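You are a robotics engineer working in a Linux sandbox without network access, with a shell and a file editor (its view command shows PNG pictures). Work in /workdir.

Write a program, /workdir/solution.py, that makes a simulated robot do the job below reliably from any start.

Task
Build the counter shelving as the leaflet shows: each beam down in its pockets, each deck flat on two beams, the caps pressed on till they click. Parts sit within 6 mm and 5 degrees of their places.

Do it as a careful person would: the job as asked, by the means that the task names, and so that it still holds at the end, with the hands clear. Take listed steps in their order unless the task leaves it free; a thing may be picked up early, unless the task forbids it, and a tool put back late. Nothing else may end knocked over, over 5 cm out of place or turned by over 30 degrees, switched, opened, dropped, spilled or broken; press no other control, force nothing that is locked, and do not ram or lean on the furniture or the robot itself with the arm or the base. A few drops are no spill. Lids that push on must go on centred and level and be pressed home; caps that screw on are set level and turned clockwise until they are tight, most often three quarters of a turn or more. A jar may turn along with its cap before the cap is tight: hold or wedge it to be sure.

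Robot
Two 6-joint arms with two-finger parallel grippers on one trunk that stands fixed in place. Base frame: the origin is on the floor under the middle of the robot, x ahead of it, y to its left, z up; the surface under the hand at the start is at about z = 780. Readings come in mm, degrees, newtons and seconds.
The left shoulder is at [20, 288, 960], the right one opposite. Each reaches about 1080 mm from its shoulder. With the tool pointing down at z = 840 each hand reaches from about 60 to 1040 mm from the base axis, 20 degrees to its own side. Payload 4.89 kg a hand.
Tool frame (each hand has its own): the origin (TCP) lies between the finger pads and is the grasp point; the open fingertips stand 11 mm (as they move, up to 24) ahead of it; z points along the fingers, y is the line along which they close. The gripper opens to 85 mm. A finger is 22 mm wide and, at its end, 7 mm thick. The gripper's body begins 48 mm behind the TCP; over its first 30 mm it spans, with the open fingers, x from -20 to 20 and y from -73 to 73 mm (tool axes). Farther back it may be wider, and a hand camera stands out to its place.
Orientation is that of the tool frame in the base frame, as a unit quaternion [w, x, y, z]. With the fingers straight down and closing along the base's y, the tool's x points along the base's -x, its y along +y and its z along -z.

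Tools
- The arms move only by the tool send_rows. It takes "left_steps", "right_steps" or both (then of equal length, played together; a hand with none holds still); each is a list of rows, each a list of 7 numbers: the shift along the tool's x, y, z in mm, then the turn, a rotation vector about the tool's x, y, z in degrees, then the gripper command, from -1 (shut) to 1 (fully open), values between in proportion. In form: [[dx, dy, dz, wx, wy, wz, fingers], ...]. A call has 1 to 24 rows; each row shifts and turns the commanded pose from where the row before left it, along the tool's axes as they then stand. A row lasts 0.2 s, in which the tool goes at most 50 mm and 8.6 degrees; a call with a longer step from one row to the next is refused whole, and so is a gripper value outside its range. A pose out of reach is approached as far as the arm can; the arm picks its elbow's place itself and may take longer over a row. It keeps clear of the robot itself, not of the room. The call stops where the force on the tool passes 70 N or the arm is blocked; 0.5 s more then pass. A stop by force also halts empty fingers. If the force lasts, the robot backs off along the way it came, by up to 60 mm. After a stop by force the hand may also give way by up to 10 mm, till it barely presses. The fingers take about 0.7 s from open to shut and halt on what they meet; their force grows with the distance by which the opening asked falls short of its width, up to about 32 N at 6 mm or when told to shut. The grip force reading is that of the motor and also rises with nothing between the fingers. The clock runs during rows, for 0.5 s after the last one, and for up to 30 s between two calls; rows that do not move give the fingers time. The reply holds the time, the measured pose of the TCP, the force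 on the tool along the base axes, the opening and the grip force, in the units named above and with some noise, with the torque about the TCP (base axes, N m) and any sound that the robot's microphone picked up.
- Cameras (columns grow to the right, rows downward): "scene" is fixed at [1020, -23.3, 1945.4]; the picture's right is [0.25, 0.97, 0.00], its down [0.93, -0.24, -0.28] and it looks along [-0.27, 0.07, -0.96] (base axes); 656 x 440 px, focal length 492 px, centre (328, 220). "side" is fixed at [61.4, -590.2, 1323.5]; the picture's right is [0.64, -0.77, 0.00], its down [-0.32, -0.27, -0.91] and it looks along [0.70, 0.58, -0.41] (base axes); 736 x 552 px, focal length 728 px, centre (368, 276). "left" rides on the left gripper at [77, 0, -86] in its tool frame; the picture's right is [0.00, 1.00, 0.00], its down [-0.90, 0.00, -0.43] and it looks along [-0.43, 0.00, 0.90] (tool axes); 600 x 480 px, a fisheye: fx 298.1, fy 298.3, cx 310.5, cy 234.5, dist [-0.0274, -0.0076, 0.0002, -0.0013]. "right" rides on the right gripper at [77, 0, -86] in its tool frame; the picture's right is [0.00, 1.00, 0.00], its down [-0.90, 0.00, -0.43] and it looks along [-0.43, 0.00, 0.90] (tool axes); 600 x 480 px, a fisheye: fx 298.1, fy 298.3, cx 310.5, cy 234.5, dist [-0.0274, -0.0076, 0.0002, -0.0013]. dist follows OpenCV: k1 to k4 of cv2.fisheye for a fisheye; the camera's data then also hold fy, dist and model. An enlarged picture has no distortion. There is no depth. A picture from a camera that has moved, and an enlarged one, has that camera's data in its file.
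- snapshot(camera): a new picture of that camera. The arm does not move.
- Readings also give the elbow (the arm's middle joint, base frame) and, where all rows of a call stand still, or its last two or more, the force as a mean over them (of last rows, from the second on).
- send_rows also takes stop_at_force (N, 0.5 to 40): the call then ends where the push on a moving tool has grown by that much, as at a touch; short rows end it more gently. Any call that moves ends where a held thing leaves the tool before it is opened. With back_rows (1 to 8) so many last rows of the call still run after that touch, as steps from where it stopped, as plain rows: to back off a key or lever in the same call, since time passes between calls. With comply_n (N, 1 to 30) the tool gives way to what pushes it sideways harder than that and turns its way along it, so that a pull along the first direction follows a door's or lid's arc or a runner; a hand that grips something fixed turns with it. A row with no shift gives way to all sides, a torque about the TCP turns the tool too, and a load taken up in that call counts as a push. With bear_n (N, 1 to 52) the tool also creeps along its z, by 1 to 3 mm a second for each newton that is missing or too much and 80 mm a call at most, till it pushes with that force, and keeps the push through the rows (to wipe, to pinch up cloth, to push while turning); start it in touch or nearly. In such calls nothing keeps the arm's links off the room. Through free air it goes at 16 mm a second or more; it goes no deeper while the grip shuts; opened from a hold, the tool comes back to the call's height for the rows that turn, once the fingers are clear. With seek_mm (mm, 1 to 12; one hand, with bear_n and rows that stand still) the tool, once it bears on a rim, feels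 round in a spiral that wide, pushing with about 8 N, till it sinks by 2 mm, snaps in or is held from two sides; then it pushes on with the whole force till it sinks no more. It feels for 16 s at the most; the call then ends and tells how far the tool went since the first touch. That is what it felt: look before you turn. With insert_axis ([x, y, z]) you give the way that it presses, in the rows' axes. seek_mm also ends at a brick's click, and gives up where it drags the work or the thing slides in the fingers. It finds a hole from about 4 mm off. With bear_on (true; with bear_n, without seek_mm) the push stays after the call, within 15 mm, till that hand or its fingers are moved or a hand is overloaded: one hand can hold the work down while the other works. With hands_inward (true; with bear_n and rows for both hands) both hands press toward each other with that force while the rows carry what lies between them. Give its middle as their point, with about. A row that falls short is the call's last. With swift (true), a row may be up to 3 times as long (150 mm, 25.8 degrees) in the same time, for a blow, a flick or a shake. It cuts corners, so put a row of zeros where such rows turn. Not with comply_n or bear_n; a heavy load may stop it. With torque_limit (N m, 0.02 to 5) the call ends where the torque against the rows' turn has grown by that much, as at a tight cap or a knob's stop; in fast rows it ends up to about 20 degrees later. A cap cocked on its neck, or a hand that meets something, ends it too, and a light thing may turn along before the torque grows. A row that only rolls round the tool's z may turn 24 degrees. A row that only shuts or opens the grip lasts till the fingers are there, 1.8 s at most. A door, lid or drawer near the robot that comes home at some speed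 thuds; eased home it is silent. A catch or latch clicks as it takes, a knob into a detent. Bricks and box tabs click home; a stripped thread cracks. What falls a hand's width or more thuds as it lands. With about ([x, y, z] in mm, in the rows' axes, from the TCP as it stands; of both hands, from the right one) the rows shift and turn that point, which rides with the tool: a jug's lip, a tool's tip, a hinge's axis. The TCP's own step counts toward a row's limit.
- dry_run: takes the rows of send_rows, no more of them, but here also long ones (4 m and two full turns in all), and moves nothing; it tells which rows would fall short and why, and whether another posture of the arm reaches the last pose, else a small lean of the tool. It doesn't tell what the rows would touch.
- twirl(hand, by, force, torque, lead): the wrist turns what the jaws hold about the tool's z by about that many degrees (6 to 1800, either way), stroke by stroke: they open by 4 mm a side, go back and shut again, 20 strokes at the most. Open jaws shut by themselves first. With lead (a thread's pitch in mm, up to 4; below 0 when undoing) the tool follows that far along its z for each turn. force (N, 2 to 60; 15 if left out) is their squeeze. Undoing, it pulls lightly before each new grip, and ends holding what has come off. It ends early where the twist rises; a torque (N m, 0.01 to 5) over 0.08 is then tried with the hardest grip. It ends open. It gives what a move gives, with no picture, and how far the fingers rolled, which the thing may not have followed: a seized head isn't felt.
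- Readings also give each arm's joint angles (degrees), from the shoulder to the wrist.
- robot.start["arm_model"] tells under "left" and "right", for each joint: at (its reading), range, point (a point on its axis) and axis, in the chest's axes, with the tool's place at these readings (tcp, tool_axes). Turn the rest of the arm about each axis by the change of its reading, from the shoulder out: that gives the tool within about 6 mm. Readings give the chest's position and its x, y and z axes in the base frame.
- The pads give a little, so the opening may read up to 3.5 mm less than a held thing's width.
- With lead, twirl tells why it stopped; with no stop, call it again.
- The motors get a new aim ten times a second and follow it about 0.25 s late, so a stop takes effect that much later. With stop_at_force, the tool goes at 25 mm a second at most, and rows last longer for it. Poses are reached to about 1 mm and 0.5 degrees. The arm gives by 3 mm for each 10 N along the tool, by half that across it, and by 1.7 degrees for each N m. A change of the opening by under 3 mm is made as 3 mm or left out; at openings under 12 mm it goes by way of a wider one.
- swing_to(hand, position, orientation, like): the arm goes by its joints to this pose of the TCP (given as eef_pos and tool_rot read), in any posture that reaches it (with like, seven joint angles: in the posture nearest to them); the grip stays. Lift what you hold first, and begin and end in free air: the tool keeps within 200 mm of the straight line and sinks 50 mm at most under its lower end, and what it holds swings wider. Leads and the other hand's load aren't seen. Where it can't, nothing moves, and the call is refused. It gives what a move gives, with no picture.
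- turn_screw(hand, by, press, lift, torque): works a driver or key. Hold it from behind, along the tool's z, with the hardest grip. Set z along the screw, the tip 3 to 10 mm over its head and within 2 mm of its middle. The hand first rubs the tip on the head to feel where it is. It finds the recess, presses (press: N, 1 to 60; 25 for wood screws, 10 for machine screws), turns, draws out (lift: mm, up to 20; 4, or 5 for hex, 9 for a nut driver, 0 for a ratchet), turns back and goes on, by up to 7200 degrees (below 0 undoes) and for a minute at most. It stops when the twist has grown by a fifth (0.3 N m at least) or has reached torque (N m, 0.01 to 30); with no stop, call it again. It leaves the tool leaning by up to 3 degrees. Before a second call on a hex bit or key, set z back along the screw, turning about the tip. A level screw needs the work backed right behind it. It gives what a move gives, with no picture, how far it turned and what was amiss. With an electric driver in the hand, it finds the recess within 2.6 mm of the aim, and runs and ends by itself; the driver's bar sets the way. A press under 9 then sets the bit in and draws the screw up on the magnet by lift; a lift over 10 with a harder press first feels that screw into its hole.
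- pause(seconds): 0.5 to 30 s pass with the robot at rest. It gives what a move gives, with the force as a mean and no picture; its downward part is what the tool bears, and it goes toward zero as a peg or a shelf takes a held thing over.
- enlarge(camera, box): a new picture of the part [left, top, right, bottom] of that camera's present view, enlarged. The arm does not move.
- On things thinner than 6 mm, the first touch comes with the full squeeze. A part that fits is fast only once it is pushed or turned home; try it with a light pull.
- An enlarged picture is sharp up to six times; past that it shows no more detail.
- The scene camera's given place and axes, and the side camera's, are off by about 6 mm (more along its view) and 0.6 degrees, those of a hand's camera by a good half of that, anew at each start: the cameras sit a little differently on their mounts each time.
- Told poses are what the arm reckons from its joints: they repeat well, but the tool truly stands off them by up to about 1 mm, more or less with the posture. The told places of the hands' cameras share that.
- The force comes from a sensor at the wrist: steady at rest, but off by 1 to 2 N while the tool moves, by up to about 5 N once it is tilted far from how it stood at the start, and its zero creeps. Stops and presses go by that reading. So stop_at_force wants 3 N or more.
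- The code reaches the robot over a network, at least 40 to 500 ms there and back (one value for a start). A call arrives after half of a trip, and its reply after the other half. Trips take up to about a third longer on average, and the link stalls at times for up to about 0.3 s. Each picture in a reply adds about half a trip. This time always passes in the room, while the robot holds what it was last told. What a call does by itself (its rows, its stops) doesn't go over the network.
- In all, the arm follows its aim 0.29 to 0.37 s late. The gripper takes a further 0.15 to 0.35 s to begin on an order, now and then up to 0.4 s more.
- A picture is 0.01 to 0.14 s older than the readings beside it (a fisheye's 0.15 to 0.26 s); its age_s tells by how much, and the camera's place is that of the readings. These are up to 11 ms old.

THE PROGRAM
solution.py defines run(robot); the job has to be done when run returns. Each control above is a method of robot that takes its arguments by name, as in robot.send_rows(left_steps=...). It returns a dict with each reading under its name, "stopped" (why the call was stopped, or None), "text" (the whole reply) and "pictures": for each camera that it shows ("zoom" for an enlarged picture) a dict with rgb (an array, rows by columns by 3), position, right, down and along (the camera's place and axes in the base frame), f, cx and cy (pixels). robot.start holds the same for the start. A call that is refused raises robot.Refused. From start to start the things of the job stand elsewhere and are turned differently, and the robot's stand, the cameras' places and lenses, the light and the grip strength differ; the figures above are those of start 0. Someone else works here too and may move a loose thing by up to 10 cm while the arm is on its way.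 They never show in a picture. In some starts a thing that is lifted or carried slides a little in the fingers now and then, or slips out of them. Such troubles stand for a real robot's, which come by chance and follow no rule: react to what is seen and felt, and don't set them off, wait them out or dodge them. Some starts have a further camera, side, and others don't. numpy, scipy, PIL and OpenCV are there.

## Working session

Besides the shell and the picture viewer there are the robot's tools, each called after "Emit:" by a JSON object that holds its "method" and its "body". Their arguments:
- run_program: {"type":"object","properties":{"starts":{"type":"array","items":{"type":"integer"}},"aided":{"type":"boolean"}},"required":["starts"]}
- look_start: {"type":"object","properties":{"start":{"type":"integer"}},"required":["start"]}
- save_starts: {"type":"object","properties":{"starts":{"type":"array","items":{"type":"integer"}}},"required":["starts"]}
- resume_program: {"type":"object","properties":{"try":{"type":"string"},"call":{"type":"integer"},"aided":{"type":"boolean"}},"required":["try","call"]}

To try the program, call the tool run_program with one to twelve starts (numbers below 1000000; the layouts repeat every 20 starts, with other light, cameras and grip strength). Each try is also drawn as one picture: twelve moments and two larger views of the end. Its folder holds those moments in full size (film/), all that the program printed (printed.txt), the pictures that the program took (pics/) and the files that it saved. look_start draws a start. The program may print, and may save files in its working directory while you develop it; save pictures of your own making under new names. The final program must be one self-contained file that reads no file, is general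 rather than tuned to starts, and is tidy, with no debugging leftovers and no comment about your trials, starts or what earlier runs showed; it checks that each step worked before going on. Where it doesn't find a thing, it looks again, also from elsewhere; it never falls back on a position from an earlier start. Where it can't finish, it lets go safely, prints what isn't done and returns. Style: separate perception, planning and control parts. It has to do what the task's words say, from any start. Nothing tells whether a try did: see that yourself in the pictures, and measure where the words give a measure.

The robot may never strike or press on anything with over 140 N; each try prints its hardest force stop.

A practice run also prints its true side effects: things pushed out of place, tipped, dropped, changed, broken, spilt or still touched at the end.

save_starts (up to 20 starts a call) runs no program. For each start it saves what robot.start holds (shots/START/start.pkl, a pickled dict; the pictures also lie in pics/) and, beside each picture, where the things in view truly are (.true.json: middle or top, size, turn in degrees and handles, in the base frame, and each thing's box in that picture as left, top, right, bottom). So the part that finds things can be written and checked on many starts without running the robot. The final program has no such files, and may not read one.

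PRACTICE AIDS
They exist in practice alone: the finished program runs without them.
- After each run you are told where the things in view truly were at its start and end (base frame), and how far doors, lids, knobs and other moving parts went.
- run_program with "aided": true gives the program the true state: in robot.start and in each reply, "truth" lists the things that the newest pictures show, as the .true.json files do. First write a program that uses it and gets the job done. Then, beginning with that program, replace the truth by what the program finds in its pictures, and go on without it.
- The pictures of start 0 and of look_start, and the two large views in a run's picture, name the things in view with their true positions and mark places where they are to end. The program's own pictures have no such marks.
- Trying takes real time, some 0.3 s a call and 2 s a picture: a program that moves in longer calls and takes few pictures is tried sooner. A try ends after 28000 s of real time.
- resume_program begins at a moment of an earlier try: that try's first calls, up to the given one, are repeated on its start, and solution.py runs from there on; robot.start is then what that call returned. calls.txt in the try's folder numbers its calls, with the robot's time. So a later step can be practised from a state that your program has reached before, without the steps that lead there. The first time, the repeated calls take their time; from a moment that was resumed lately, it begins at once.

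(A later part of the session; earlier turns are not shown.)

```bash
cd /workdir; cat src/h_shifts.py
```

```text
# ---------------------------------------------------------------- planning: drawing a part within reach

PRESS_SPOTS = {POST: [z * Z for z in both(0, 25, 50, 75, 95, 112)], BEAM: [x * X for x in both(0, 35, 70)], CAP: [0 * Z], DECK: []}
PUSH_SPOTS = {POST: [z * Z for z in both(0, 38, 75, 113)], BEAM: [x * X for x in both(0, 70)], CAP: [0 * Z],
              DECK: [(0, y, 20) for y in both(0, 24)] + [(x, y, 2) for x in both(0, 55) for y in both(28)]}
POCKET_SPOTS = [(x, 0, z + LEVEL_PITCH * k) for x in both(17) for z in (-62, -50) for k in range(3)]
END_SPOTS = [(x, 0, z) for x in both(5) for z in both(118)]
GYRATION = {POST: 110.0, BEAM: 80.0, DECK: 70.0, CAP: 12.0}
FINGERTIP_CORNERS = np.vstack([box(11, 6.6, (fingertip(0),) * 2), box(7.5, 12.5, (fingertip(0) - 6,) * 2)])
DECK_CLEATS = np.array([(*spot[:2], -3.5, 3.5) for spot in sheet((-66, 66), (-33, 33), 16.5)])
DRAG_STEP = 15.0


class Drag:
    """A way to move a part along with the hand's tip, pressed on its top or set against its side."""

    def __init__(self, arm, part, tools, end, pressed, goals):
        self.arm, self.part, self.tools, self.end, self.pressed, self.goals, self.cost = arm, part, tools, end, pressed, goals, 0.0


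def trailed(part, contact, step, count):
    """Yields the poses of a part that is drawn along by one point, step by step."""
    T, local = part.T, apply(inv(part.T), contact)
    for _ in range(count):
        point = apply(T, local)
        lever = (point - T[:3, 3]) * (1, 1, 0)
        turn = math.degrees(np.cross(lever, step)[2] / (GYRATION[part.shape] ** 2 + lever @ lever))
        T = pose(point + step, rot(Z, turn)) @ pose(-point) @ T
        yield T


def settled(part):
    """A part as it lies once it has been drawn clear: a beam that leans on something sinks flat."""
    if part.shape is not BEAM or abs(part.T[2, 2]) > 0.9:
        return part
    along = unit(part.T[:3, 0] * (1, 1, 0))
    T = pose(part.at, axes_zy(np.cross(along, np.sign(part.T[2, 1]) * Z), np.sign(part.T[2, 1]) * Z))
    return Thing(BEAM, shifted(T, (part.corners()[:, 2].min() + 4 - part.at[2]) * Z))


class DragPlanner(Planner):
    """Finds how the shut fingertips can draw a part that no grasp can lift toward a place where one can."""

    tips, presses = FINGERTIP_CORNERS, True

    def marks(self, T):
        corners = self.part.shape.solids[0]
        return apply(T, corners[[0, 7]])[:, :2].ravel()

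    def goals(self, poses):
        """The marks of poses, and a toll for lying far out."""
        return np.array([self.marks(T) for T in poses]), np.array([0.8 * max(T[0, 3] - 960, 0) for T in poses])

    def remaining(self, T, goals):
        marks, tolls = goals
        return np.sort(np.linalg.norm(marks - self.marks(T), axis=1) / math.sqrt(2) + tolls)[:4].mean()

    def blocked(self, obstacles):
        """A test of whether the part, moved to another pose, runs into the obstacles or nears the clutter or the bench's edge."""
        spheres, clutter = self.part.shape.spheres[::1 + len(self.part.shape.spheres) // 90], self.scene.clutter
        slope = np.ptp(np.sort(apply(self.part.T, self.part.shape.solids[0])[:, 2])[:4])
        if self.part.shape is DECK:
            # A deck's plate slides over the mat's edge, but its cleats don't unless they are on it already.
            spheres = np.vstack([spheres, DECK_CLEATS])
            slope *= self.scene.on_mat(apply(self.part.T, DECK_CLEATS[:, :3] * 0.85)).any()
        start = moved(self.part.T, spheres)
        rise = (slope > 3) * min(slope, MAT_THICKNESS) * Z
        least, berth = np.minimum(obstacles.gaps(start), 0) - 3, np.minimum(clutter.gaps(start), 25) - 5
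        brink = min(self.scene.inland(self.part.corners()) - 1, 30)
        return lambda T: self.scene.inland(Thing(self.part.shape, T).corners()) < brink \
            or (obstacles.gaps(moved(shifted(T, rise), spheres)) < least).any() or (clutter.gaps(moved(T, spheres)) < berth).any()

    def handy_poses(self, side):
        """The nearest poses to its left (1) or right (-1) from which the part can be lifted with ease."""
        part, blocked = settled(self.part), self.blocked(self.fixed)
        grasps = [g for g in grasps_of(part.shape) if (part.T @ g.T)[2, 2] < -0.5 and g.firm(part)]
        grasps = sorted(grasps, key=lambda g: g.cost)[:90]
        middle = part.at + max(TABLE_Z - part.corners()[:, 2].min(), 0) * Z
        poses = [pose(middle + self.scene.table.T[:3, :3] @ (shift * (1, side, 1)), rot(Z, yaw) @ part.T[:3, :3])
                 for shift in sheet((-320, 160), (0, 440), 40) for yaw in range(-120, 121, 20)]
        poses.sort(key=lambda T: self.remaining(part.T, self.goals([T])))

        def handy(T):
            shares = np.linspace(1, 0, 2 + int(gap(part.T, T)[0] / 10), endpoint=False)
            if blocked(T) or blocked(shifted(T, 45 * Z)) or any(blocked(blend(part.T, T, t)) for t in (0.5, 0.25, *shares)):
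                return False
            if self.fixed.clearance(Thing(part.shape, T).spheres() + (0, 0, 5, 0), 3) < 2:
                return False
            there = self.supposing(T)
            easy = (pick for pick in there.reachable(grasps) if pick.cost - pick.grasp.cost < 3 and self.hand_room(shifted(pick.T, 40 * Z), pick.opening) > 9)
            return any(there.complete(pick) and len(pick.lifts) < 3 for pick in itertools.islice(easy, 3))

        return list(itertools.islice(filter(handy, poses[:1200]), 12))

    def contacts(self, fine):
        """The points of the part's surface that it may be taken by, each with the way into the surface."""
        part, found = self.part, {}
        level = [sign * unit(axis * (1, 1, 0)) for axis in part.T[:3, :3].T if abs(axis[2]) < 0.5 for sign in (1, -1)]
        down = [-Z] * self.presses
        rays = [*itertools.product(PRESS_SPOTS[part.shape], down), *itertools.product(PUSH_SPOTS[part.shape], level)]
        if fine and part.shape is POST:
            lengthwise = [way for way in level if abs(way @ part.T[:3, 2]) > 0.7]
            rays += [*itertools.product(POCKET_SPOTS + END_SPOTS, down), *itertools.product(POCKET_SPOTS, lengthwise)]
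        for spot, way in rays:
            outside = apply(part.T, spot) - 35 * way
            depth = Solids([part]).entry(outside, way[None])[0]
            if depth < 35 and self.scene.inland(outside + depth * way) > 3:
                found[tuple(np.round(np.r_[(outside + depth * way) / 8, way]))] = outside + depth * way, way
        return list(found.values())

    def attitudes(self, bearing, way, fine):
        """Ways to hold the tool for a contact that lies at this bearing from the shoulder, each with its cost."""
        choices = (range(-100, 101, 5), (13, 18, 23, 28, 35, 44, 55), both(0, 25, 50, 70, 90)) if fine else \
            (range(-90, 91, 15), (18, 27, 38, 52, 70), both(15, 45, 75))
        for swing, pitch, roll in itertools.product(*choices):
            yield 0.1 * (abs(roll) + abs(pitch - 45)), rot(Z, bearing + swing) @ rot(Y, pitch + 90) @ rot(Z, roll + 180)

    def touches(self, arm, contact, way, fine):
        """Tool poses that set the tip on a point of the surface, each with its cost and the pose just before it."""
        outward, own, pressed, hand = contact - arm.shoulder, Solids([self.part]), way[2] < 0, self.hand(0)
        front = hand[spatial.distance.cdist(hand[:, :3], self.tips).min(1) < 62]
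        for cost, R in self.attitudes(math.degrees(math.atan2(outward[1], outward[0])), way, fine):
            tips = self.tips @ R.T
            T = before = pose(contact - tips[tips[:, 2].argmin()] - 3.0 * (not pressed) * Z, R)
            if arm.kinematics.posture(T) is None or self.hand_room(shifted(T, -20 * way), 0) < -15:
                continue
            if not pressed:
                backs = np.arange(0, 50, 4.0)
                gaps = own.gaps((moved(T, front) - backs[:, None, None] * np.r_[way, 0]).reshape(-1, 4)).reshape(len(backs), -1).min(1)
                T, before = (shifted(T, -backs[np.argmax(gaps > least)] * way) for least in (-1.0, 4.0))
            q = arm.kinematics.posture(before)
            room = -1 if q is None or q[2] < 10 else self.hand_room(before, 0)
            if room > 2 and own.clearance(moved(before, hand), 5) > (-1.5 if pressed else 3.5) and self.space(arm, 0).arm_room(q) > 4:
                yield cost + 2 * room_cost(room) + comfort_cost(q, arm.kinematics) + self.scene.failure_cost(before), arm, before, T

    def ploughing(self):
        """What it costs to move the part from one pose to the next, for shoving other parts, above all away from the arms."""
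        others = Solids([other for other in self.scene.loose if other is not self.part])
        spheres = self.part.shape.spheres[::1 + len(self.part.shape.spheres) // 90]
        least = np.minimum(others.gaps(moved(self.part.T, spheres)), 4) - 2
        outward = unit(min(((self.part.at - arm.shoulder) * (1, 1, 0) for arm in self.arms), key=np.linalg.norm))

        def toll(before, after):
            shoving = spheres[others.gaps(moved(after, spheres)) < least, :3]
            return 6 + 4 * max(((apply(after, shoving) - apply(before, shoving)) @ outward).max(), 0) if len(shoving) else 0
        return toll

    def strokes(self, contact, way, goals):
        """Straight draws of one point that bring the part nearer to the goals: the cost, step, count and end pose."""
        blocked, ploughing, start = self.blocked(self.fixed), self.ploughing(), self.remaining(self.part.T, goals)
        for bearing in range(0, 360, 15):
            step, toll, best, before = DRAG_STEP * rot(Z, bearing) @ self.scene.table.T[:3, 0], 0.0, 5.0, self.part.T
            lever = (contact - self.part.at) @ unit(step)
            # What is moved from behind may swerve, so that isn't done along the bench's edge.
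            if lever < -5 and step[0] < DRAG_STEP / 2 and self.scene.inland(self.part.corners()) < 30:
                continue
            for count, T in enumerate(trailed(self.part, contact, step, 14), 1):
                gain = start - self.remaining(T, goals)
                glancing = not way[2] and angle_between(T[:3, :3] @ self.part.T[:3, :3].T @ way, step) > 33
                if gain < best - 25 or glancing or blocked(T):
                    break
                toll, before = toll + ploughing(before, T) + 0.01 * max(-lever, 0), T
                if gain - toll > best:
                    best = gain - toll
                    yield 0.7 * start - best * (0.75 if way[2] else 1) + self.scene.jam_cost(self.part.at, step), step, count, T

    def unwedging(self):
        """For a post that is pinched between the tray's holders: the pick that pulls it free lengthwise, with its cost."""
        part, fittings = self.part, Solids([Thing(FITTINGS, self.scene.tray.T)])

        def room(shift):
            return fittings.clearance(moved(shifted(part.T, shift), part.shape.spheres))

        if part.shape is not POST or abs(part.T[2, 2]) > 0.3 or not -4 < max(room(d * part.T[:3, 0] + 3 * Z) for d in range(-4, 5)) < 0.3:
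            return None
        pulls = (sign * far * unit(part.T[:3, 2] * (1, 1, 0)) for far in range(6, 60, 2) for sign in (1, -1))
        pull = next((pull for pull in pulls if room(pull) > 4), None)
        for pick in self.picks(grasps_of(POST)) if pull is not None else ():
            self.complete(pick)
            if pick.back is not None and self.passable(self.space(pick.arm, pick.opening), [pick.T, shifted(pick.T, pull)], pick.opening, 1):
                pick.pull, pick.lifts = pull, []
                return pick.cost + 45, pick
        return None

    def new_goals(self):
        return [self.goals(poses) for poses in map(self.handy_poses, (1, -1)) if poses]

    def drag(self, fine=False, mover=None):
        """The draw that gains most, with its cost, or None. It keeps to the goals of the last one while that gains."""
        mover, earlier = mover or self, self.scene.drag_goals.get(self.part)
        return earlier and mover.drag_toward([earlier], fine) or mover.drag_toward(self.new_goals, fine)

    def drag_toward(self, choices, fine):
        options = []
        for contact, way in self.contacts(fine) if choices else ():
            strokes = [(cost, goals, *rest) for goals in choices for cost, *rest in self.strokes(contact, way, goals)]
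            touches = sorted((touch for arm in self.arms if strokes for touch in self.touches(arm, contact, way, fine)), key=lambda touch: touch[0])
            options += [(0.6 * awkward + cost, way[2] < 0, *touch, *stroke)
                        for cost, *stroke in strokes for awkward, *touch in touches[:4] + touches[4::1 + len(touches) // 8]]
        for cost, pressed, arm, before, T, goals, step, count, end in sorted(options, key=lambda option: option[0]):
            # At the limit of reach, what is pushed farther off can't be fetched back.
            if fine and not pressed and step @ (T[:3, 3] - arm.shoulder) > 0 and self.remaining(end, goals) > 60:
                continue
            tools = [before] + [shifted(T, k * step) for k in range(1, count + 1)]
            q = arm.kinematics.posture(tools[-1])
            if q is not None and q[2] > 10 and self.hand_room(tools[-1], 0) > 2 \
                    and self.passable(self.space(arm, 0), [shifted(before, 12 * Z), before, tools[-1], shifted(tools[-1], 12 * Z)], 0, 2):
                return cost, Drag(arm, self.part, tools, end, pressed, goals)
        return None


class HookPlanner(DragPlanner):
    """Finds how the far end of a held beam can draw a part that lies beyond the fingertips."""

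    presses = False

    def __init__(self, scene, part, arm, held):
        super().__init__(scene, part, [arm])
        end = math.copysign(1, held[:3, 0] @ held[:3, 3])
        self.length, self.tips = end * held[:3, 0], apply(held, block((98.5 * end,) * 2, (-1.5, 1.5), (-11, 8)))
        self.spheres = np.vstack([hand_spheres(8), moved(held, BEAM.spheres)])

    def hand(self, opening):
        return self.spheres

    def attitudes(self, bearing, way, fine):
        """A beam that slopes too little rides over the part, and one pushed edgewise swings in the fingers."""
        for swing, pitch, roll in itertools.product(range(-105, 106, 15), (22, 36, 50, 70), range(0, 360, 30)):
            R = rot(Z, bearing + swing) @ rot(Y, pitch + 90) @ rot(Z, roll) @ axes_zy(self.length, Y).T
            along = R @ self.length
            if angle_between(along, -way) > 35:
                yield 25 * abs(unit(np.cross(along, way)) @ R[:, 1]) + 15 * max(-along @ way, 0), R


HOOK_GRASPS = [grasp for end in (1, -1) for grasp in pinches(Y, 8, [-Z], [72 * end * X], [8], [end * tilt for tilt in (15, 38, 58)])]


# ---------------------------------------------------------------- planning: the next move

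def next_move(scene, arms, parts):
    """What is best done next with one of these parts: a pick to build it in or to lay it elsewhere, or a drag; or None."""
    planners = [DragPlanner(scene, part, arms) for part in parts]

    def direct(planner):
        # Beams that lie on their side suit only some of the slots, so they are used when they can be.
        plan = planner.direct(grasps_of(planner.part.shape))
        return plan and (plan[0] - 30 * (planner.part.shape is BEAM and planner.part.T[2, 2] < 0.7), plan[1])

    def removal(planner):
        shape = planner.part.shape
        plan = planner.removal(grasps_of(shape)) or planner.removal(skew_grasps_of(shape))
        return plan and (plan[0] + 45, plan[1])

    def drag(planner):
        plan = planner.drag()
        return plan and (90 + 0.01 * plan[0] + 16 * scene.unmoved.count(planner.part), plan[1])

    pulls = {planner: planner.unwedging() for planner in planners}
    planners = [planner for planner in planners if not pulls[planner]]
    cost, move = min(filter(None, pulls.values()), key=lambda plan: plan[0], default=(np.inf, None))
    for kind, least in ((direct, 0), (removal, 50), (drag, 95)):
        if cost > least:
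            cost, move = min([(cost, move), *filter(None, map(kind, planners))], key=lambda plan: plan[0])
    if move:
        move.cost = cost
    return move


def hook_pick(scene, arms, part):
    """The best pick of a beam by its end with which the part can then be drawn nearer, or None."""
    planner, drags, best = DragPlanner(scene, part, arms), {}, (np.inf, None)
    for fetcher in (Planner(scene, beam, arms) for beam in scene.loose if beam.shape is BEAM):
        for pick in fetcher.picks(HOOK_GRASPS):
            hold = pick.arm, *np.round(pick.grasp.held[:3, 3])
            if hold not in drags:
                drags[hold] = planner.drag(True, HookPlanner(scene, part, pick.arm, pick.grasp.held))
            if drags[hold] and drags[hold][0] + pick.cost < best[0] and fetcher.complete(pick):
                best = drags[hold][0] + pick.cost, pick
    return best[1]


def in_the_way(scene, parts):
    """The other loose parts that lie close to these."""
    wanted = Solids(parts)
    return [other for other in scene.loose if other not in parts and wanted.clearance(other.spheres()) < 25]


def fingertip_press(scene, arms, point):
    """The arm and the tool pose that best set the shut fingertips on a point from above, or None."""
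    options = []
    for arm, yaw in itertools.product(arms, range(0, 360, 30)):
        T = pose(point + fingertip(0) * Z, rot(Z, yaw) @ rot(Y, 180))
        q, above = arm.kinematics.posture(T), arm.kinematics.posture(shifted(T, 9 * Z))
        if q is not None and above is not None and Space(arm.kinematics, scene.solids(), arm.parked_other, 0).room(above) > 5:
            options.append((comfort_cost(q, arm.kinematics) + 0.01 * sweep(arm.resting, q) + scene.failure_cost(T), arm, T))
    return min(options, key=lambda option: option[0])[1:] if options else None


def tray_hold(scene, arm, point, way):
    """The tool pose with which a hand best holds the tray down against a pull on a point, or None."""
    spots = [spot for spot in apply(scene.tray.T, sheet((-40, 260), (-420, 420), 20)) if scene.level_under(spot) == TABLE_Z + MAT_THICKNESS]
    spots.sort(key=lambda spot: np.linalg.norm(np.cross(spot - point, unit(way))) + 0.1 * math.dist(spot, point))
    return next((press[1] for press in (fingertip_press(scene, [arm], spot) for spot in spots) if press), None)
```

```bash
cd /workdir; cat src/h_plans.py
```

```text
# ---------------------------------------------------------------- planning: the scene and the places of the parts

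TABLE = Shape("table", [block((BENCH_EDGE, 900), (-1300, 1300), (-400, -MAT_THICKNESS))])
TRUNK = Shape("trunk", [block((-200, 150), (-600, 600), (0, 830))])
ACROSS = rot(Z, 90)
LONGEST_LEVER = 70.0
COUNTS = {POST: 4, BEAM: 6, DECK: 3, CAP: 4}


class Scene:
    """What is known of the bench: the fixtures, the loose parts and the parts already built in."""

    def __init__(self, tray, stand, base):
        self.tray, self.stand, self.base = tray, stand, base
        self.table = Thing(TABLE, pose((*tray.at[:2], TABLE_Z + MAT_THICKNESS), tray.T[:3, :3]))
        self.loose, self.built, self.clutter = [], {}, None
        self.failures, self.jams, self.unmoved, self.unclicked, self.drag_goals = [], [], [], [], {}

    def things(self, *without):
        every = [self.tray, self.stand, self.base, *self.loose, *self.built.values()]
        return [thing for thing in every if thing and not any(thing is other for other in without)]

    def solids(self, *without):
        return Solids([self.table, Thing(TRUNK, np.eye(4)), *self.things(*without)], self.clutter)

    def open_slots(self, *shapes):
        """The empty slots of the leaflet's first unfinished step, or of the first that takes one of these shapes."""
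        steps = ([slot for slot in step if slot not in self.built and slot.shape in (shapes or COUNTS)] for step in leaflet())
        return next(filter(None, steps), [])

    def failure_cost(self, T):
        """Grows with each time that the hand has failed near this pose."""
        return sum(25 for distance, angle in (gap(T, F) for F in self.failures) if distance < 18 and angle < 22)

    def jam_cost(self, place, way):
        """Grows with each time that a part near this place wouldn't be pushed this way."""
        return sum(30 for jam, pushed in self.jams if math.dist(jam, place) < 20 and angle_between(pushed, way) < 25)

    def inland(self, points):
        """How far the foremost of some points lies behind the bench's front edge."""
        return apply(inv(self.table.T), points)[..., 0].min() - BENCH_EDGE

    def on_mat(self, points):
        return Solids.distances(Thing(MATS, self.tray.T).planes(), points * (1, 1, 0) + (TABLE_Z + 4) * Z).min(1) <= 0

    def level_under(self, points):
        """Height of the mat or the table under points, or None if they aren't all well within one of them."""
        around = padded(points, 6)
        on_mat = self.on_mat(around)
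        if self.inland(around) < 20 or on_mat.any() != on_mat.all():
            return None
        return TABLE_Z + MAT_THICKNESS * on_mat.all()

    def floats(self, part, *without):
        """Whether nothing that is known would bear a part in this pose."""
        return self.solids(*without).clearance(part.spheres() - (0, 0, 4, 0), 1) > -0.5

    def shelving(self):
        return [self.base, *self.built.values()]

    def move_tray(self, T):
        change = T @ inv(self.tray.T)
        for thing in [self.tray, *(part for part in self.loose if self.level_under(part.at) != TABLE_Z)]:
            thing.T = change @ thing.T

    def move_shelving(self, T):
        change = T @ inv(self.base.T)
        for thing in self.shelving():
            thing.T = change @ thing.T

    def posts_of(self, slot):
        """The standing posts that carry what goes into a slot, by their own slots."""
        return {other: post for other, post in self.built.items() if other.shape is POST and slot.shape is not POST
                and slot.i in (0, other.i) and slot.j in (0, other.j)}

    def seat(self, slot):
        """The pose of a slot, with the lean that its posts have."""
        local, posts = slot.local, self.posts_of(slot)
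        if posts:
            up = (slot.local[2, 3] - POST_LENGTH / 2) * Z
            leans = np.array([apply(inv(self.base.T) @ post.T, up) - apply(other.local, up) for other, post in posts.items()])
            skew = 0.0 if slot.j else -np.mean(leans[:, 0] * [other.j for other in posts]) / SOCKET_Y
            local = pose(local[:3, 3] + leans.mean(0), rot(Z, math.degrees(skew)) @ local[:3, :3])
        return self.base.T @ local


class Slot:
    """The place of one part in the shelving. i tells front (-1) or rear (1), j right (-1) or left (1)."""

    def __init__(self, shape, i=0, j=0, level=0):
        self.shape, self.i, self.j, self.level = shape, i, j, level
        floor = POCKET_FLOOR + level * LEVEL_PITCH
        height = {POST: POST_LENGTH / 2, BEAM: floor + BEAM_HEIGHT / 2, DECK: floor + BEAM_HEIGHT,
                  CAP: POST_LENGTH + CAP_ROOF - CAP_HEIGHT / 2}[shape]
        self.local = pose((i * SOCKET_X, j * SOCKET_Y, height), ACROSS)

    def __eq__(self, other):
        return str(self) == str(other)

    def __hash__(self):
        return hash(str(self))

    def __str__(self):
        words = [("front", "", "rear")[self.i + 1], ("right", "", "left")[self.j + 1], self.shape.kind]
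        return " ".join(word for word in words if word) + (f" of level {self.level + 1}" if self.shape in (BEAM, DECK) else "")

    def routes(self):
        """Ways in, as shifts from the seat in the base plate's axes: from free air, over a hover, to the seat."""
        top = POST_LENGTH + 35 - self.local[2, 3]
        if self.shape is POST:
            return [[75 * Z, 41 * Z, 0 * Z]]
        if self.shape is DECK:
            return [[top * Z, 16 * Z, 0 * Z]]
        if self.shape is CAP:
            return [[65 * Z, 24 * Z, 0 * Z]]
        inward, over = -self.i * X, 26 * Z
        return [[36 * inward + max(top, 50) * Z, 36 * inward + over, 15 * inward + over, over, 0 * Z],
                [-70 * inward + over, -15 * inward + over, over, 0 * Z]]


def leaflet():
    """The steps in the leaflet's order; the slots of one step may be filled in any order."""
    corners = [(1, 1), (1, -1), (-1, 1), (-1, -1)]
    steps = [[Slot(POST, i, j) for i, j in corners]]
    for level in range(3):
        steps += [[Slot(BEAM, i, 0, level) for i in (1, -1)], [Slot(DECK, 0, 0, level)]]
    return steps + [[Slot(CAP, i, j) for i, j in corners]]


# ---------------------------------------------------------------- planning: grasps

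class Grasp:
    """A tool pose in a part's frame. A skew grasp turns the part as the fingers shut, to end as held."""

    def __init__(self, T, width, cost, spot, held=None, opening=None):
        self.T, self.width, self.cost, self.spot = T, width, cost, spot
        self.held = inv(T) if held is None else held
        self.opening = opening or width + 16

    def firm(self, part):
        """Whether the fingers can hold the part against its weight without letting it swing."""
        return part.shape is not POST or np.linalg.norm(part.T[:2, :3] @ self.spot) < LONGEST_LEVER

    def skewed(self, axis, degrees):
        about = pose(self.spot) @ pose(rotation=rot(axis, degrees)) @ pose(-self.spot)
        opening = self.opening + 24 * math.tan(math.radians(abs(degrees)))
        return Grasp(about @ self.T, self.width, self.cost + 10 + abs(degrees), self.spot, self.held, opening)


def held_grasp(arm):
    """The grasp that a hand has on its load, as last seen."""
    return Grasp(inv(arm.load.T), round(arm.width + 1), 0.0, None)


def pinches(closing, width, approaches, spots, bites, tilts, cost=0.0):
    """Grasps whose pads reach a bite (mm) beyond a spot, for each tilt in the plane of the pads."""
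    for approach, spot, bite, tilt, roll in itertools.product(approaches, spots, bites, tilts, (1, -1)):
        z = rot(closing, tilt) @ approach
        tip = spot + (bite - 11 * abs(math.sin(math.radians(tilt)))) * approach
        yield Grasp(pose(tip - fingertip(width) * z, axes_zy(z, roll * closing)), width,
                    cost + 0.6 * (max(bites) - bite) + 0.15 * min(np.linalg.norm(spot), 80) + 0.03 * abs(tilt), spot)


def both(*values):
    return sorted({sign * value for value in values for sign in (1, -1)})


@functools.lru_cache(None)
def grasps_of(shape):
    if shape is POST:
        spots, tilts = [z * Z for z in (-116, -100, -84, -28, -19, -10, 47, 56, 65, 117)], both(0, 15, 30, 42, 54)
        grasps = [*pinches(X, 20, (Y, -Y), spots, (5, 10), tilts),
                  *pinches(Y, 14, (X, -X), spots + [z * Z for z in (-55, 0, 20, 95)], (3, 9), tilts),
                  *pinches(Y, 14, [-Z], [125 * Z], [30], both(0, 15, 30, 45))]
    elif shape is BEAM:
        spots = [x * X for x in both(0, 12, 24, 45, 70)]
        grasps = [*pinches(Y, 8, [-Z], spots, (1, 7), both(0, 12, 24, 40)),
                  *pinches(Y, 8, [Z], spots, (1, 7), both(0, 24)),
                  *pinches(Z, 22, (Y, -Y), spots, (2.5, 7), both(0, 12, 24), 10)]
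    elif shape is DECK:
        grasps = [*pinches(X, 5, [-Z], [y * Y + 17 * Z for y in both(0, 12, 24)], [9], both(0, 10, 20, 32, 45, 56))]
    else:
        tilts = both(0, 15, 30, 45)
        grasps = [*pinches(Y, 20, (Z, -Z), [0 * Z], [5], tilts), *pinches(Y, 20, (X, -X), [0 * Z], (3, 9), tilts),
                  *pinches(X, 26, (Z, -Z), [0 * Z], [5], tilts, 2), *pinches(X, 26, (Y, -Y), [0 * Z], [6], tilts, 2),
                  *pinches(Z, 18, (X, -X, Y, -Y), [0 * Z], [6], tilts, 8)]
    own = Solids([Thing(shape, np.eye(4))])
    return [g for g in grasps if own.clearance(moved(g.T, hand_spheres(g.width + 4))) > 1.2]


@functools.lru_cache(None)
def skew_grasps_of(shape):
    skews = []
    if shape is POST:
        skews = [g.skewed(axis, degrees) for g in grasps_of(shape) for degrees in both(15) if abs(g.spot[2]) < LONGEST_LEVER
                 for axis in (Z, np.cross(Z, g.T[:3, 1]))]
    elif shape is BEAM:
        skews = [g.skewed(X, degrees) for g in grasps_of(shape) for degrees in both(18, 34) if abs(g.spot[0]) < 50]
    elif shape is DECK:
        skews = [g.skewed(Z, degrees) for g in grasps_of(shape) for degrees in both(14, 28, 42) if g.T[2, 2] > -0.9]
    own = Solids([Thing(shape, np.eye(4))])
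    return [g for g in skews if own.clearance(moved(g.T, hand_spheres(round(g.opening)))) > 2.5]


SIGHTS = {POST: [(0, 0, -132)], BEAM: [(s * 98, 0, -14) for s in (-1, 1)],
          DECK: [(s * 84, t * 40, -8) for s in (-1, 1) for t in (-1, 1)], CAP: [(0, 0, -22)]}


@functools.lru_cache(None)
def sight_cost(shape, grasp):
    """Nothing if the hand's camera sees where the held part meets its seat."""
    points = apply(grasp.held, SIGHTS[shape])
    local = apply(inv(CAMERA_MOUNT), points)
    off = np.degrees(np.arctan2(np.linalg.norm(local[:, :2] * (0.8, 1), axis=1), local[:, 2]))
    off[Solids([Thing(hand_shape(grasp.width), np.eye(4))]).hide(CAMERA_MOUNT[:3, 3], points)] = 90
    return float(np.clip(2 * (off.min() - 36), 0, 20))


class Pick:
    """A way to take a part: the arm, the grasp, the fingers' opening, and the tool's ways to it and out with it.

    A part that is wedged isn't lifted, but only pulled free."""

    def __init__(self, arm, part, grasp, opening, cost):
        self.arm, self.part, self.grasp, self.opening, self.cost = arm, part, grasp, opening, cost
        self.back = self.lifts = self.pull = None

    @property
    def T(self):
        return self.part.T @ self.grasp.T


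class Placing:
    """A way to put a held part down: the part's poses along the route, and the slot if it has one."""

    def __init__(self, poses, cost, slot=None):
        self.poses, self.cost, self.slot = poses, cost, slot


def comfort_cost(q, kinematics):
    """Grows as a posture nears a joint's end, the stretched elbow or the wrist's dead point."""
    margin = np.minimum(q - kinematics.LOW, kinematics.HIGH - q)
    margin[4] = min(margin[4], q[4] - 14)
    return float(np.maximum(12 - margin, 0).sum())


def room_cost(room):
    return 1.5 * max(7 - room, 0) + 4 * max(2.5 - room, 0) if room > 0.5 else math.inf


# The ways in which a part may be laid down, and its height then. A beam that is held upside down is let fall on its side.
RESTING = {POST: [(rot(X, s * 90), 7.0) for s in (1, -1)] + [(rot(Y, s * 90), 22.0) for s in (1, -1)],
           BEAM: [(np.eye(3), 11.0)] + [(rot(X, s * roll), height) for roll, height in ((90, 4.0), (148, 11.5)) for s in (1, -1)],
           DECK: [(np.eye(3), DECK_CLEAT)],
           CAP: [(np.eye(3), 9.0)] + [(rot(axis, s * 90), height) for axis, height in ((X, 10.0), (Y, 13.0)) for s in (1, -1)]}


class Planner:
    """Chooses grasps and routes for one part among the other things of the scene."""

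    def __init__(self, scene, part, arms):
        self.scene, self.part, self.arms, self.slots = scene, part, arms, scene.open_slots(part.shape)
        self.solids, self.fixed = scene.solids(part), scene.solids(part, *scene.loose)
        self.near = Solids([t for t in scene.things(part) if t is not scene.tray] + [Thing(FITTINGS, scene.tray.T)], scene.clutter)
        self.floor = Solids([scene.table, Thing(MATS, scene.tray.T)])
        self.insertions = {}

    def supposing(self, T):
        """The same planner, were the part to lie at another pose."""
        other = copy.copy(self)
        other.part = Thing(self.part.shape, T)
        return other

    def space(self, arm, opening, load=None):
        return Space(arm.kinematics, self.solids, arm.parked_other, opening, load)

    def hand(self, opening):
        return hand_spheres(round(opening))

    def hand_room(self, T, opening):
        """The hand's clearance, where a finger's width over the table is as good as plenty."""
        hand = moved(T, self.hand(opening))
        low = self.floor.clearance(hand, 10)
        return min(self.near.clearance(hand, 10), 10 if low > 1 else low - 1)

    def reachable(self, grasps):
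        """Yields a pick for each grasp that an arm can reach and shut."""
        for grasp in grasps:
            T = self.part.T @ grasp.T
            if T[2, 2] > 0.1 or T[2, 3] - 100 * T[2, 2] < TABLE_Z + 40 or not grasp.firm(self.part):
                continue
            postures = [(arm, arm.kinematics.posture(T)) for arm in self.arms]
            postures = [(arm, q) for arm, q in postures if q is not None]
            shut = self.hand_room(T, grasp.width) if postures else -1
            if shut > 0.5:
                cost, opening = min((room_cost(min(shut, self.hand_room(T, grasp.opening - less))) + 1.5 * less, grasp.opening - less)
                                    for less in (0, 8))
                cost += grasp.cost + 8 * max(0.6 + T[2, 2], 0) + self.scene.failure_cost(T)
                yield from (Pick(arm, self.part, grasp, opening, cost + comfort_cost(q, arm.kinematics)) for arm, q in postures if cost < 1e3)

    def picks(self, grasps):
        return sorted(self.reachable(grasps), key=lambda pick: pick.cost)

    def complete(self, pick):
        """Finds the way to the grasp and the way out with the part. Tells whether there are such."""
        if pick.lifts is None:
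            space, T = self.space(pick.arm, pick.opening), pick.T
            within = np.eye(3) - np.outer(T[:3, 1], T[:3, 1])
            ways = [unit(within @ side - T[:3, 2]) for side in (0 * Z, Z, 0.6 * T[:3, 0], -0.6 * T[:3, 0])]
            backs = (far * way for far in (70, 35) for way in ways)
            pick.back = next((back for back in backs if self.passable(space, [T, shifted(T, back)], pick.opening, 0.5)), None)
            pick.lifts = [] if pick.back is None else self.way_out(pick, self.solids)
            if pick.back is not None and not pick.lifts:
                pick.lifts, pick.cost = self.way_out(pick, self.fixed), pick.cost + 40
        return bool(pick.lifts)

    def passable(self, space, poses, opening, need):
        """Whether the arm can follow straight lines through tool poses with that much room for the hand."""
        for A, B in zip(poses, poses[1:]):
            postures = space.line(A, B, 12.0)
            if postures is None or min(space.arm_room(q) for q in postures[::3] + postures[-1:]) < 3:
                return False
            if any(self.hand_room(blend(A, B, t), opening) < need for t in np.linspace(0, 1, len(postures))):
                return False
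        return True

    def way_out(self, pick, obstacles):
        """Tool poses that bring the part from where it lies, past the obstacles, into free air."""
        T, grasp = pick.T, pick.grasp
        load = Thing(self.part.shape, grasp.held)
        space, body = self.space(pick.arm, grasp.width, load), moved(T, load.spheres())
        need, clutter = min(obstacles.gaps(body).min(), 0) - 1.0, self.scene.clutter
        berth = np.minimum(clutter.gaps(self.part.spheres()), 12) - 4
        if need < -9:
            return []

        @functools.lru_cache(None)
        def clear(a, b, wary):
            shifts = np.linspace((*a, 0), (*b, 0), 2 + int(math.dist(a, b) / 8))[:0:-1]
            return all((not wary or (clutter.gaps(body + shift) > berth).all()) and obstacles.gaps(body + shift, 5).min() > need for shift in shifts)

        home = unit((pick.arm.shoulder - T[:3, 3]) * (1, 1, 0))
        along = (T @ grasp.held)[:3, :3] @ LENGTHS.get(self.part.shape, X)
        along = along * np.sign(along @ (T[:3, 3] - (T @ grasp.held)[:3, 3] - 100 * T[:3, 2]))
        routes = [[60 * Z], [15 * Z, 60 * Z + 25 * home], [10 * Z, 50 * Z + 60 * home]]
        if self.part.shape is not POST and self.scene.inland(self.part.at) < 60:
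            # What lies near the bench's edge is taken last and lifted away from it, lest it fall off.
            routes, pick.cost = [[12 * Z, 60 * Z + 70 * X], *routes], pick.cost + 8
        for far in (30, 70, 120, 180, 250):
            for way in (along, home, -Y, Y, unit(home - Y), unit(home + Y)):
                routes += [[up * Z, up * Z + far * way, 60 * Z + far * way + 20 * home] for up in (4, 18, 45)]
        # The clutter's bounds reach well above it, so as a last resort the part goes straight up through them.
        for route, wary in [*((route, True) for route in routes), ([70 * Z], False), ([110 * Z], False)]:
            poses, corners = [shifted(T, shift) for shift in route], [(0, 0, 0), *map(tuple, route)]
            if all(clear(a, b, wary) for a, b in zip(corners, corners[1:])) and space.load_room(poses[-1], 10) > 8 \
                    and self.passable(space, [T, *poses], grasp.width, 0.3):
                pick.cost += 0.04 * np.linalg.norm(route[-1]) + 20 * (not wary)
                return poses
        return []

    def placing(self, arm, grasp, poses, cost, slot=None, leeway=0.0):
        """The placing through these poses of the part, if hand and arm have room for it, less a leeway; else None."""
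        tools, opening = [P @ inv(grasp.held) for P in poses], grasp.width + 12
        space = self.space(arm, opening)
        q = space.posture(tools[-1])
        room = -1 if q is None else self.hand_room(tools[-1], opening) + leeway
        if room < 1 or not self.passable(space, tools, grasp.width, (2.0 if slot else 0.5) - leeway):
            return None
        if not self.passable(space, [tools[-1], tools[-1] @ pose(-30 * Z)], opening, 1 - leeway):
            return None
        return Placing(poses, cost + room_cost(room) + comfort_cost(q, arm.kinematics) + self.scene.failure_cost(tools[-1]), slot)

    def insertion(self, arm, grasp):
        """The best way to build the part in with this grasp, or None."""
        if (arm, grasp) not in self.insertions:
            found = []
            for rank, slot in enumerate(self.slots):
                seat = self.scene.seat(slot)
                for symmetry, route in itertools.product(slot.shape.symmetries, slot.routes()):
                    poses = [shifted(seat, self.scene.base.T[:3, :3] @ shift) @ symmetry for shift in route]
                    found.append(self.placing(arm, grasp, poses, 7 * rank + sight_cost(slot.shape, grasp), slot))
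            self.insertions[arm, grasp] = min(filter(None, found), key=lambda placing: placing.cost, default=None)
        return self.insertions[arm, grasp]

    def direct(self, grasps, limit=np.inf):
        """The best pick whose grasp also builds the part in, with the cost of both, or None."""
        best = None
        for pick in self.picks(grasps):
            if pick.cost + sight_cost(self.part.shape, pick.grasp) < limit:
                placing = self.insertion(pick.arm, pick.grasp)
                if placing and pick.cost + placing.cost < limit and self.complete(pick) and pick.cost + placing.cost < limit:
                    best, limit = pick, pick.cost + placing.cost
        return best and (limit, best)

    def free_places(self):
        """The poses in which the part can rest elsewhere: first those with much room around, the nearest first."""
        shape, shelving, found = self.part.shape, Solids(self.scene.shelving()), []
        middle = self.scene.tray.at[1]
        for spot in sheet((560, 940), (middle - 700, middle + 700), 45):
            if self.near.clearance(np.array([[*spot[:2], TABLE_Z + 16, 6.0]])) < 8:
                continue
            for (R, height), yaw in itertools.product(RESTING[shape], range(0, 360, 30)):
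                T = pose(spot + height * Z, rot(Z, yaw) @ R)
                level = self.scene.level_under(apply(T, shape.solids[0]))
                if level:
                    body = moved(shifted(T, level * Z), shape.spheres[::3])
                    room = min(self.near.clearance(body, 26), shelving.clearance(body, 78) / 3)
                    if room > 9:
                        found.append((np.linalg.norm((spot - self.part.at)[:2]) - 25 * room + 15 * height, shifted(T, level * Z)))
        return [T for _, T in sorted(found, key=lambda place: place[0])]

    def put_downs(self, arm, grasp, drop=0.0):
        """Yields ways to lay the part down with this grasp."""
        placings = (self.placing(arm, grasp, [shifted(T, 45 * Z), shifted(T, drop * Z)], 0.0) for T in self.free_places)
        return (placing for placing in placings if placing and placing.cost < 15)

    def staging(self, arm, grasp):
        """The put-down after which the part is best taken again to be built in, or None."""
        best, lowest = None, np.inf
        for count, placing in enumerate(itertools.islice(self.put_downs(arm, grasp), 0, 200, 5)):
            plan = self.supposing(placing.poses[-1]).direct(grasps_of(self.part.shape), min(lowest, 70))
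            cost = plan[0] if plan else 100 - 20 * placing.poses[-1][2, 2]
            if cost < lowest:
                best, lowest = placing, cost
            if lowest < 25 + 2 * count:
                break
        return best or next(self.put_downs(arm, grasp, 6.0), None)

    def removal(self, grasps):
        """The best pick after which the part can be laid down elsewhere, with its cost, or None."""
        picks = (pick for pick in self.picks(grasps)[:50] if any(self.put_downs(pick.arm, pick.grasp)) and self.complete(pick))
        return min(((pick.cost, pick) for pick in itertools.islice(picks, 5)), key=lambda option: option[0], default=None)
```

```bash
cd /workdir; grep -h "TROUBLE" runs/04[1-9]_*/log.txt runs/05*/log.txt | grep -v "force on the tool passed" | sed 's/^c[0-9]* p[0-9]* t[0-9]* //' | cut -c1-170 | sort | uniq -c | sort -rn; sed -n 95,186p src/e_fit.py; cat tmp/dev.py
```

```text
     30 TROUBLE a cap has moved
     14 TROUBLE a part has slipped out of the right hand
      6 TROUBLE the shelving isn't where it was
      6 TROUBLE the right hand met something
      5 TROUBLE the fingers met something on the way to a post
      5 TROUBLE a post has moved
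      5 TROUBLE a part has slipped out of the left hand
      4 TROUBLE the rear left cap doesn't go in
      2 TROUBLE the rear beam of level 1 has slid too far in the fingers
      2 TROUBLE the front right post doesn't go in
      2 TROUBLE the front right cap doesn't go in
      2 TROUBLE the fingers didn't shut on a cap
      2 TROUBLE the fingers didn't shut on a beam
      1 TROUBLE the rear right post doesn't go in
      1 TROUBLE the rear beam of level 3 isn't in its place
      1 TROUBLE the front beam of level 3 is upside down
      1 TROUBLE the front beam of level 3 has slid too far in the fingers
      1 TROUBLE the fingertips didn't meet the part that they were to draw
      1 TROUBLE the fingers met something on the way to a deck
      1 TROUBLE the fingers didn't shut on a post
      1 TROUBLE the fingers didn't shut on a deck
        offset, weight = (np.concatenate([getattr(s, name) for s in sightings]) for name in ("offset", "weight"))
        noise = np.concatenate([np.full(len(s.offset), math.hypot(0.25, 0.6 * s.pixel)) for s in sightings])
        back = inv(T) @ thing.T
        pull, step = np.r_[back[:3, 3], turn_of(back[:3, :3])] / slack ** 2, np.zeros(6)
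        for scale in np.geomspace(max(reach, 1.0), max(reach / 4, 0.4), 5):
            w = weight / (1 + ((offset - J @ step) / np.maximum(scale, noise)) ** 2) ** 2 / (3 * noise) ** 2
            step = np.linalg.solve((J.T * w) @ J + np.diag(slack ** -2.0), (J.T * w) @ offset + pull)
        T = T @ pose(step[:3], rot_vec(step[3:]))
    found = weight * np.exp(-0.5 * ((offset - J @ step) / (1.8 * noise)) ** 2)
    return Thing(thing.shape, T, float(found.sum() / (len(found) + 3)), float(found.sum()))


def slid(thing, views, others, axis, shifts):
    """The shift along one of its axes at which most of a thing's cross edges are met, and their number."""
    counts = np.zeros(len(shifts))
    for s in sightings_of(thing, views, others):
        edges = s.edges[np.abs(s.edges[:, 3:6] @ axis) < 0.8]
        if len(edges):
            s.edges = np.tile(edges, (len(shifts), 1))
            s.edges[:, :3] += np.repeat(shifts, len(edges))[:, None] * axis
            s.match(thing.T, 2.0)
            counts += (s.weight * np.exp(-0.5 * (s.offset / 1.5) ** 2)).reshape(len(shifts), -1).sum(1) - 0.3 * len(edges)
    return counts.max(), Thing(thing.shape, thing.T @ pose(shifts[counts.argmax()] * axis))


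def best_fit(guesses, views, others=(), reaches=(6, 3, 1.5, 1), slack=FREE):
    return max((fit(guess, views, others, reaches, slack) for guess in guesses), key=lambda thing: thing.score)


# ---------------------------------------------------------------- perception: camera calibration

def ray_gaps(eye_a, rays_a, eye_b, rays_b):
    """How far two rays pass each other, and their lengths to that place."""
    across, base = np.cross(rays_a, rays_b), eye_b - eye_a
    square = np.maximum((across ** 2).sum(1), 1e-9)
    lengths = [(np.cross(base, rays) * across).sum(1) / square for rays in (rays_b, rays_a)]
    return (base * across).sum(1) / np.sqrt(square), *lengths


def feature_pairs(views):
    """Pixels that show the same spot in two views."""
    sift, matcher, features, pairs = cv2.SIFT_create(1200, contrastThreshold=0.015), cv2.BFMatcher(), [], []
    for view in views:
        clear = 1 - cv2.dilate(view.covered(view.blockers), np.ones((15, 15), np.uint8))
        points, marks = sift.detectAndCompute(cv2.cvtColor(view.rgb, cv2.COLOR_RGB2GRAY), clear)
        features.append((np.array([p.pt for p in points]) - 0.25, marks))
    for (a, (uv_a, marks_a)), (b, (uv_b, marks_b)) in itertools.combinations(zip(views, features), 2):
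        if min(len(uv_a), len(uv_b)) < 10 or np.linalg.norm(a.eye - b.eye) < 60:
            continue
        good = [(m.queryIdx, m.trainIdx) for m, n in matcher.knnMatch(marks_a, marks_b, k=2) if m.distance < 0.75 * n.distance]
        if len(good) >= 8:
            at_a, at_b = uv_a[[i for i, _ in good]], uv_b[[j for _, j in good]]
            miss, *lengths = ray_gaps(a.eye, a.rays(at_a), b.eye, b.rays(at_b))
            keep = np.flatnonzero((np.abs(miss) < 20) & (np.min(lengths, 0) > 120) & (np.max(lengths, 0) < 800))
            keep = keep[::1 + len(keep) // 60]
            if len(keep) >= 6:
                pairs.append((a, at_a[keep], b, at_b[keep]))
    return pairs


def finger_offset(views):
    """Where the TCP lies in the frame of the camera that took these views, all with the hand wide open."""
    steady = copy.copy(views[0])
    steady.rgb, steady.told = np.mean([view.rgb for view in views], 0), CAMERA_MOUNT
    steady.layers, steady.blockers = {}, []
    shape = finger_shape()
    guesses = [Thing(shape, pose(shift)) for shift in itertools.product((-5, 0, 5), (-4, 0, 4), (-6, 0, 6))]
    fingers = best_fit(guesses, [steady], reaches=(4, 3, 2, 1, 0.6), slack=np.array([8, 8, 8, 0.02, 0.02, 0.02]))
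    if fingers.score < 0.5:
        raise Trouble("a hand's camera doesn't show its fingers")
    return apply(inv(steady.T), fingers.at - 7 * Z)


def calibrate(views):
    """Corrects the cameras' told places, so that the views agree with each other and with the fingers."""
    cameras = list(dict.fromkeys(view.camera for view in views))
    seen = [finger_offset([view for view in views if view.camera is camera]) for camera in cameras]
    told, pairs = apply(inv(CAMERA_MOUNT), -7 * Z), feature_pairs(views)

    def misses(turns):
        for camera, turn, offset in zip(cameras, turns.reshape(-1, 3), seen):
            camera.correction = pose(told - rot_vec(turn) @ offset, rot_vec(turn))
        terms = [turns * 1.5]
        for a, at_a, b, at_b in pairs:
            miss, length_a, length_b = ray_gaps(a.eye, a.rays(at_a), b.eye, b.rays(at_b))
            terms.append(miss * 900 / np.clip(length_a + length_b, 500, 2000))
        return np.concatenate(terms)

    turns = np.full(3 * len(cameras), 1e-3)
    for scale in (3.0, 1.0, 0.6):
        turns = optimize.least_squares(misses, turns, loss="cauchy", f_scale=scale, max_nfev=20).x
    misses(turns)


import pickle, os, time
LOG = []
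def _fmt(v):
    if isinstance(v, np.ndarray) and v.ndim == 0: v = float(v)
    if isinstance(v, np.ndarray) and v.shape == (4, 4): return _fmt(np.r_[v[:3, 3], turn_of(v[:3, :3])])
    if isinstance(v, (np.ndarray, list, tuple)): return '[' + ' '.join(_fmt(x) for x in v) + ']'
    if isinstance(v, (float, np.floating)): return f'{v:.2f}' if abs(v) < 10 else f'{v:.1f}'
    return str(v)
RIG = []
def log(*a):
    with open('log.txt', 'a') as f:
        f.write((f'c{RIG[0].ncall} p{RIG[0].npic} t{RIG[0].reply["time_s"]:.0f} ' if RIG else '') + ' '.join(_fmt(x) for x in a) + '\n')
_init, _call, _pic = Rig.__init__, Rig.call, Rig.picture
def _i(s, robot):
    s.ncall = s.npic = 0
    _init(s, robot); RIG[:] = [s]
def _c(s, control, **k):
    s.ncall += 1; r = _call(s, control, **k)
    extra = [l[:130] for l in r['text'].split('\n') if not l.startswith(('time_s', 'left', 'right', 'chest')) and 'as much as was asked' not in l]
    if extra: log('   reply', extra, [k for k in r if not k.startswith(('time_s', 'left', 'right', 'chest', 'stopped', 'text', 'pictures'))])
    return r
def _p(s, name, crop):
    s.ncall += 1; s.npic += 1; v = _pic(s, name, crop)
    pickle.dump((name, v.opening, [b.T for b in v.blockers], [a.width for a in s.arms.values()], JOB and JOB[0].scene and brief(JOB[0])), open(f'v{s.npic:03d}.pkl', 'wb'))
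    return v
JOB = []
def brief(job):
    sc = job.scene
    return {'things': [t and (t.shape.kind, t.T) for t in [sc.tray, sc.stand, sc.base] + sc.loose], 'built': [((s.shape.kind, s.i, s.j, s.level), t.T) for s, t in sc.built.items()],
            'held': [(a.load.shape.kind, a.held().T) for a in job.arms if a.load]}
_jinit = Job.__init__
def _j(s, rig): _jinit(s, rig); JOB[:] = [s]
Job.__init__ = _j
Rig.__init__, Rig.call, Rig.picture = _i, _c, _p
SHAPES = {s.kind: s for s in (POST, BEAM, DECK, CAP, BASE, TRAY, STAND)}
def dump(rig, scene, name='state.pkl', clutter=False):
    pickle.dump({'cams': {n: (c.correction, c.table_tone) for n, c in rig.cameras.items()},
                 'things': [t and (t.shape.kind, t.T) for t in [scene.tray, scene.stand, scene.base] + scene.loose],
                 'built': [((s.shape.kind, s.i, s.j, s.level), t.T) for s, t in scene.built.items()],
                 'clutter': scene.clutter.distance.astype(np.float16) if clutter else None}, open(name, 'wb'))
def restore(rig, name, first=None):
    d = pickle.load(open(name, 'rb'))
    for n, (c, t) in d['cams'].items():
        if rig and n in rig.cameras: rig.cameras[n].correction, rig.cameras[n].table_tone = c, t
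    th = [t and Thing(SHAPES[t[0]], t[1]) for t in d['things']]
    sc = Scene(*th[:3]); sc.loose = th[3:]
    for t in sc.loose:
        if t.shape is BEAM and t.T[2, 2] < -0.7: pass
    sc.clutter = Clutter.__new__(Clutter)
    sc.clutter.distance = (pickle.load(open(first, 'rb')) if first else d)['clutter'].astype(np.float32); sc.clutter.taken = sc.clutter.distance < 0; sc.clutter.leave_out(sc.things())
    sc.built = {Slot(SHAPES[k], i, j, l): Thing(SHAPES[k], T) for (k, i, j, l), T in d['built']}
    for t in sc.things(): t.T = pose(t.at, Rotation.from_matrix(t.T[:3, :3]).as_matrix())
    return sc
def resumed(robot, name):
    import json
    first = pickle.load(open('/workdir/shots/0/start.pkl', 'rb')); d = '/workdir/shots/' + name.split('start')[1] + '/pics/000_'
    st = dict(robot.pause(seconds=0.5)); st['arm_model'] = robot.start.get('arm_model', first['arm_model'])
    st['pictures'] = {n: dict(json.load(open(d + n + '.json')), rgb=cv2.imread(d + n + '.png')) for n in ('left', 'right', 'scene')}
    robot.start = st
    return Rig(robot)
def checkpoint(job):
    if not job.scene or any(a.load for a in job.arms): return
    n = len(job.scene.built); dump(job.rig, job.scene, f'state_c{job.rig.ncall}.pkl', True); log('CHECKPOINT built', n, 'real', round(time.time() - T0), 'cpu', round(time.process_time()), 'MB', __import__('resource').getrusage(0).ru_maxrss // 1024)
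T0 = time.time()
def resume_job(robot, name, call):
    job = Job(resumed(robot, name)); job.lookout.scene = restore(job.rig, f'/workdir/runs/{name}/state_c{call}.pkl'); job.rig.ncall = call + 1; return job
```

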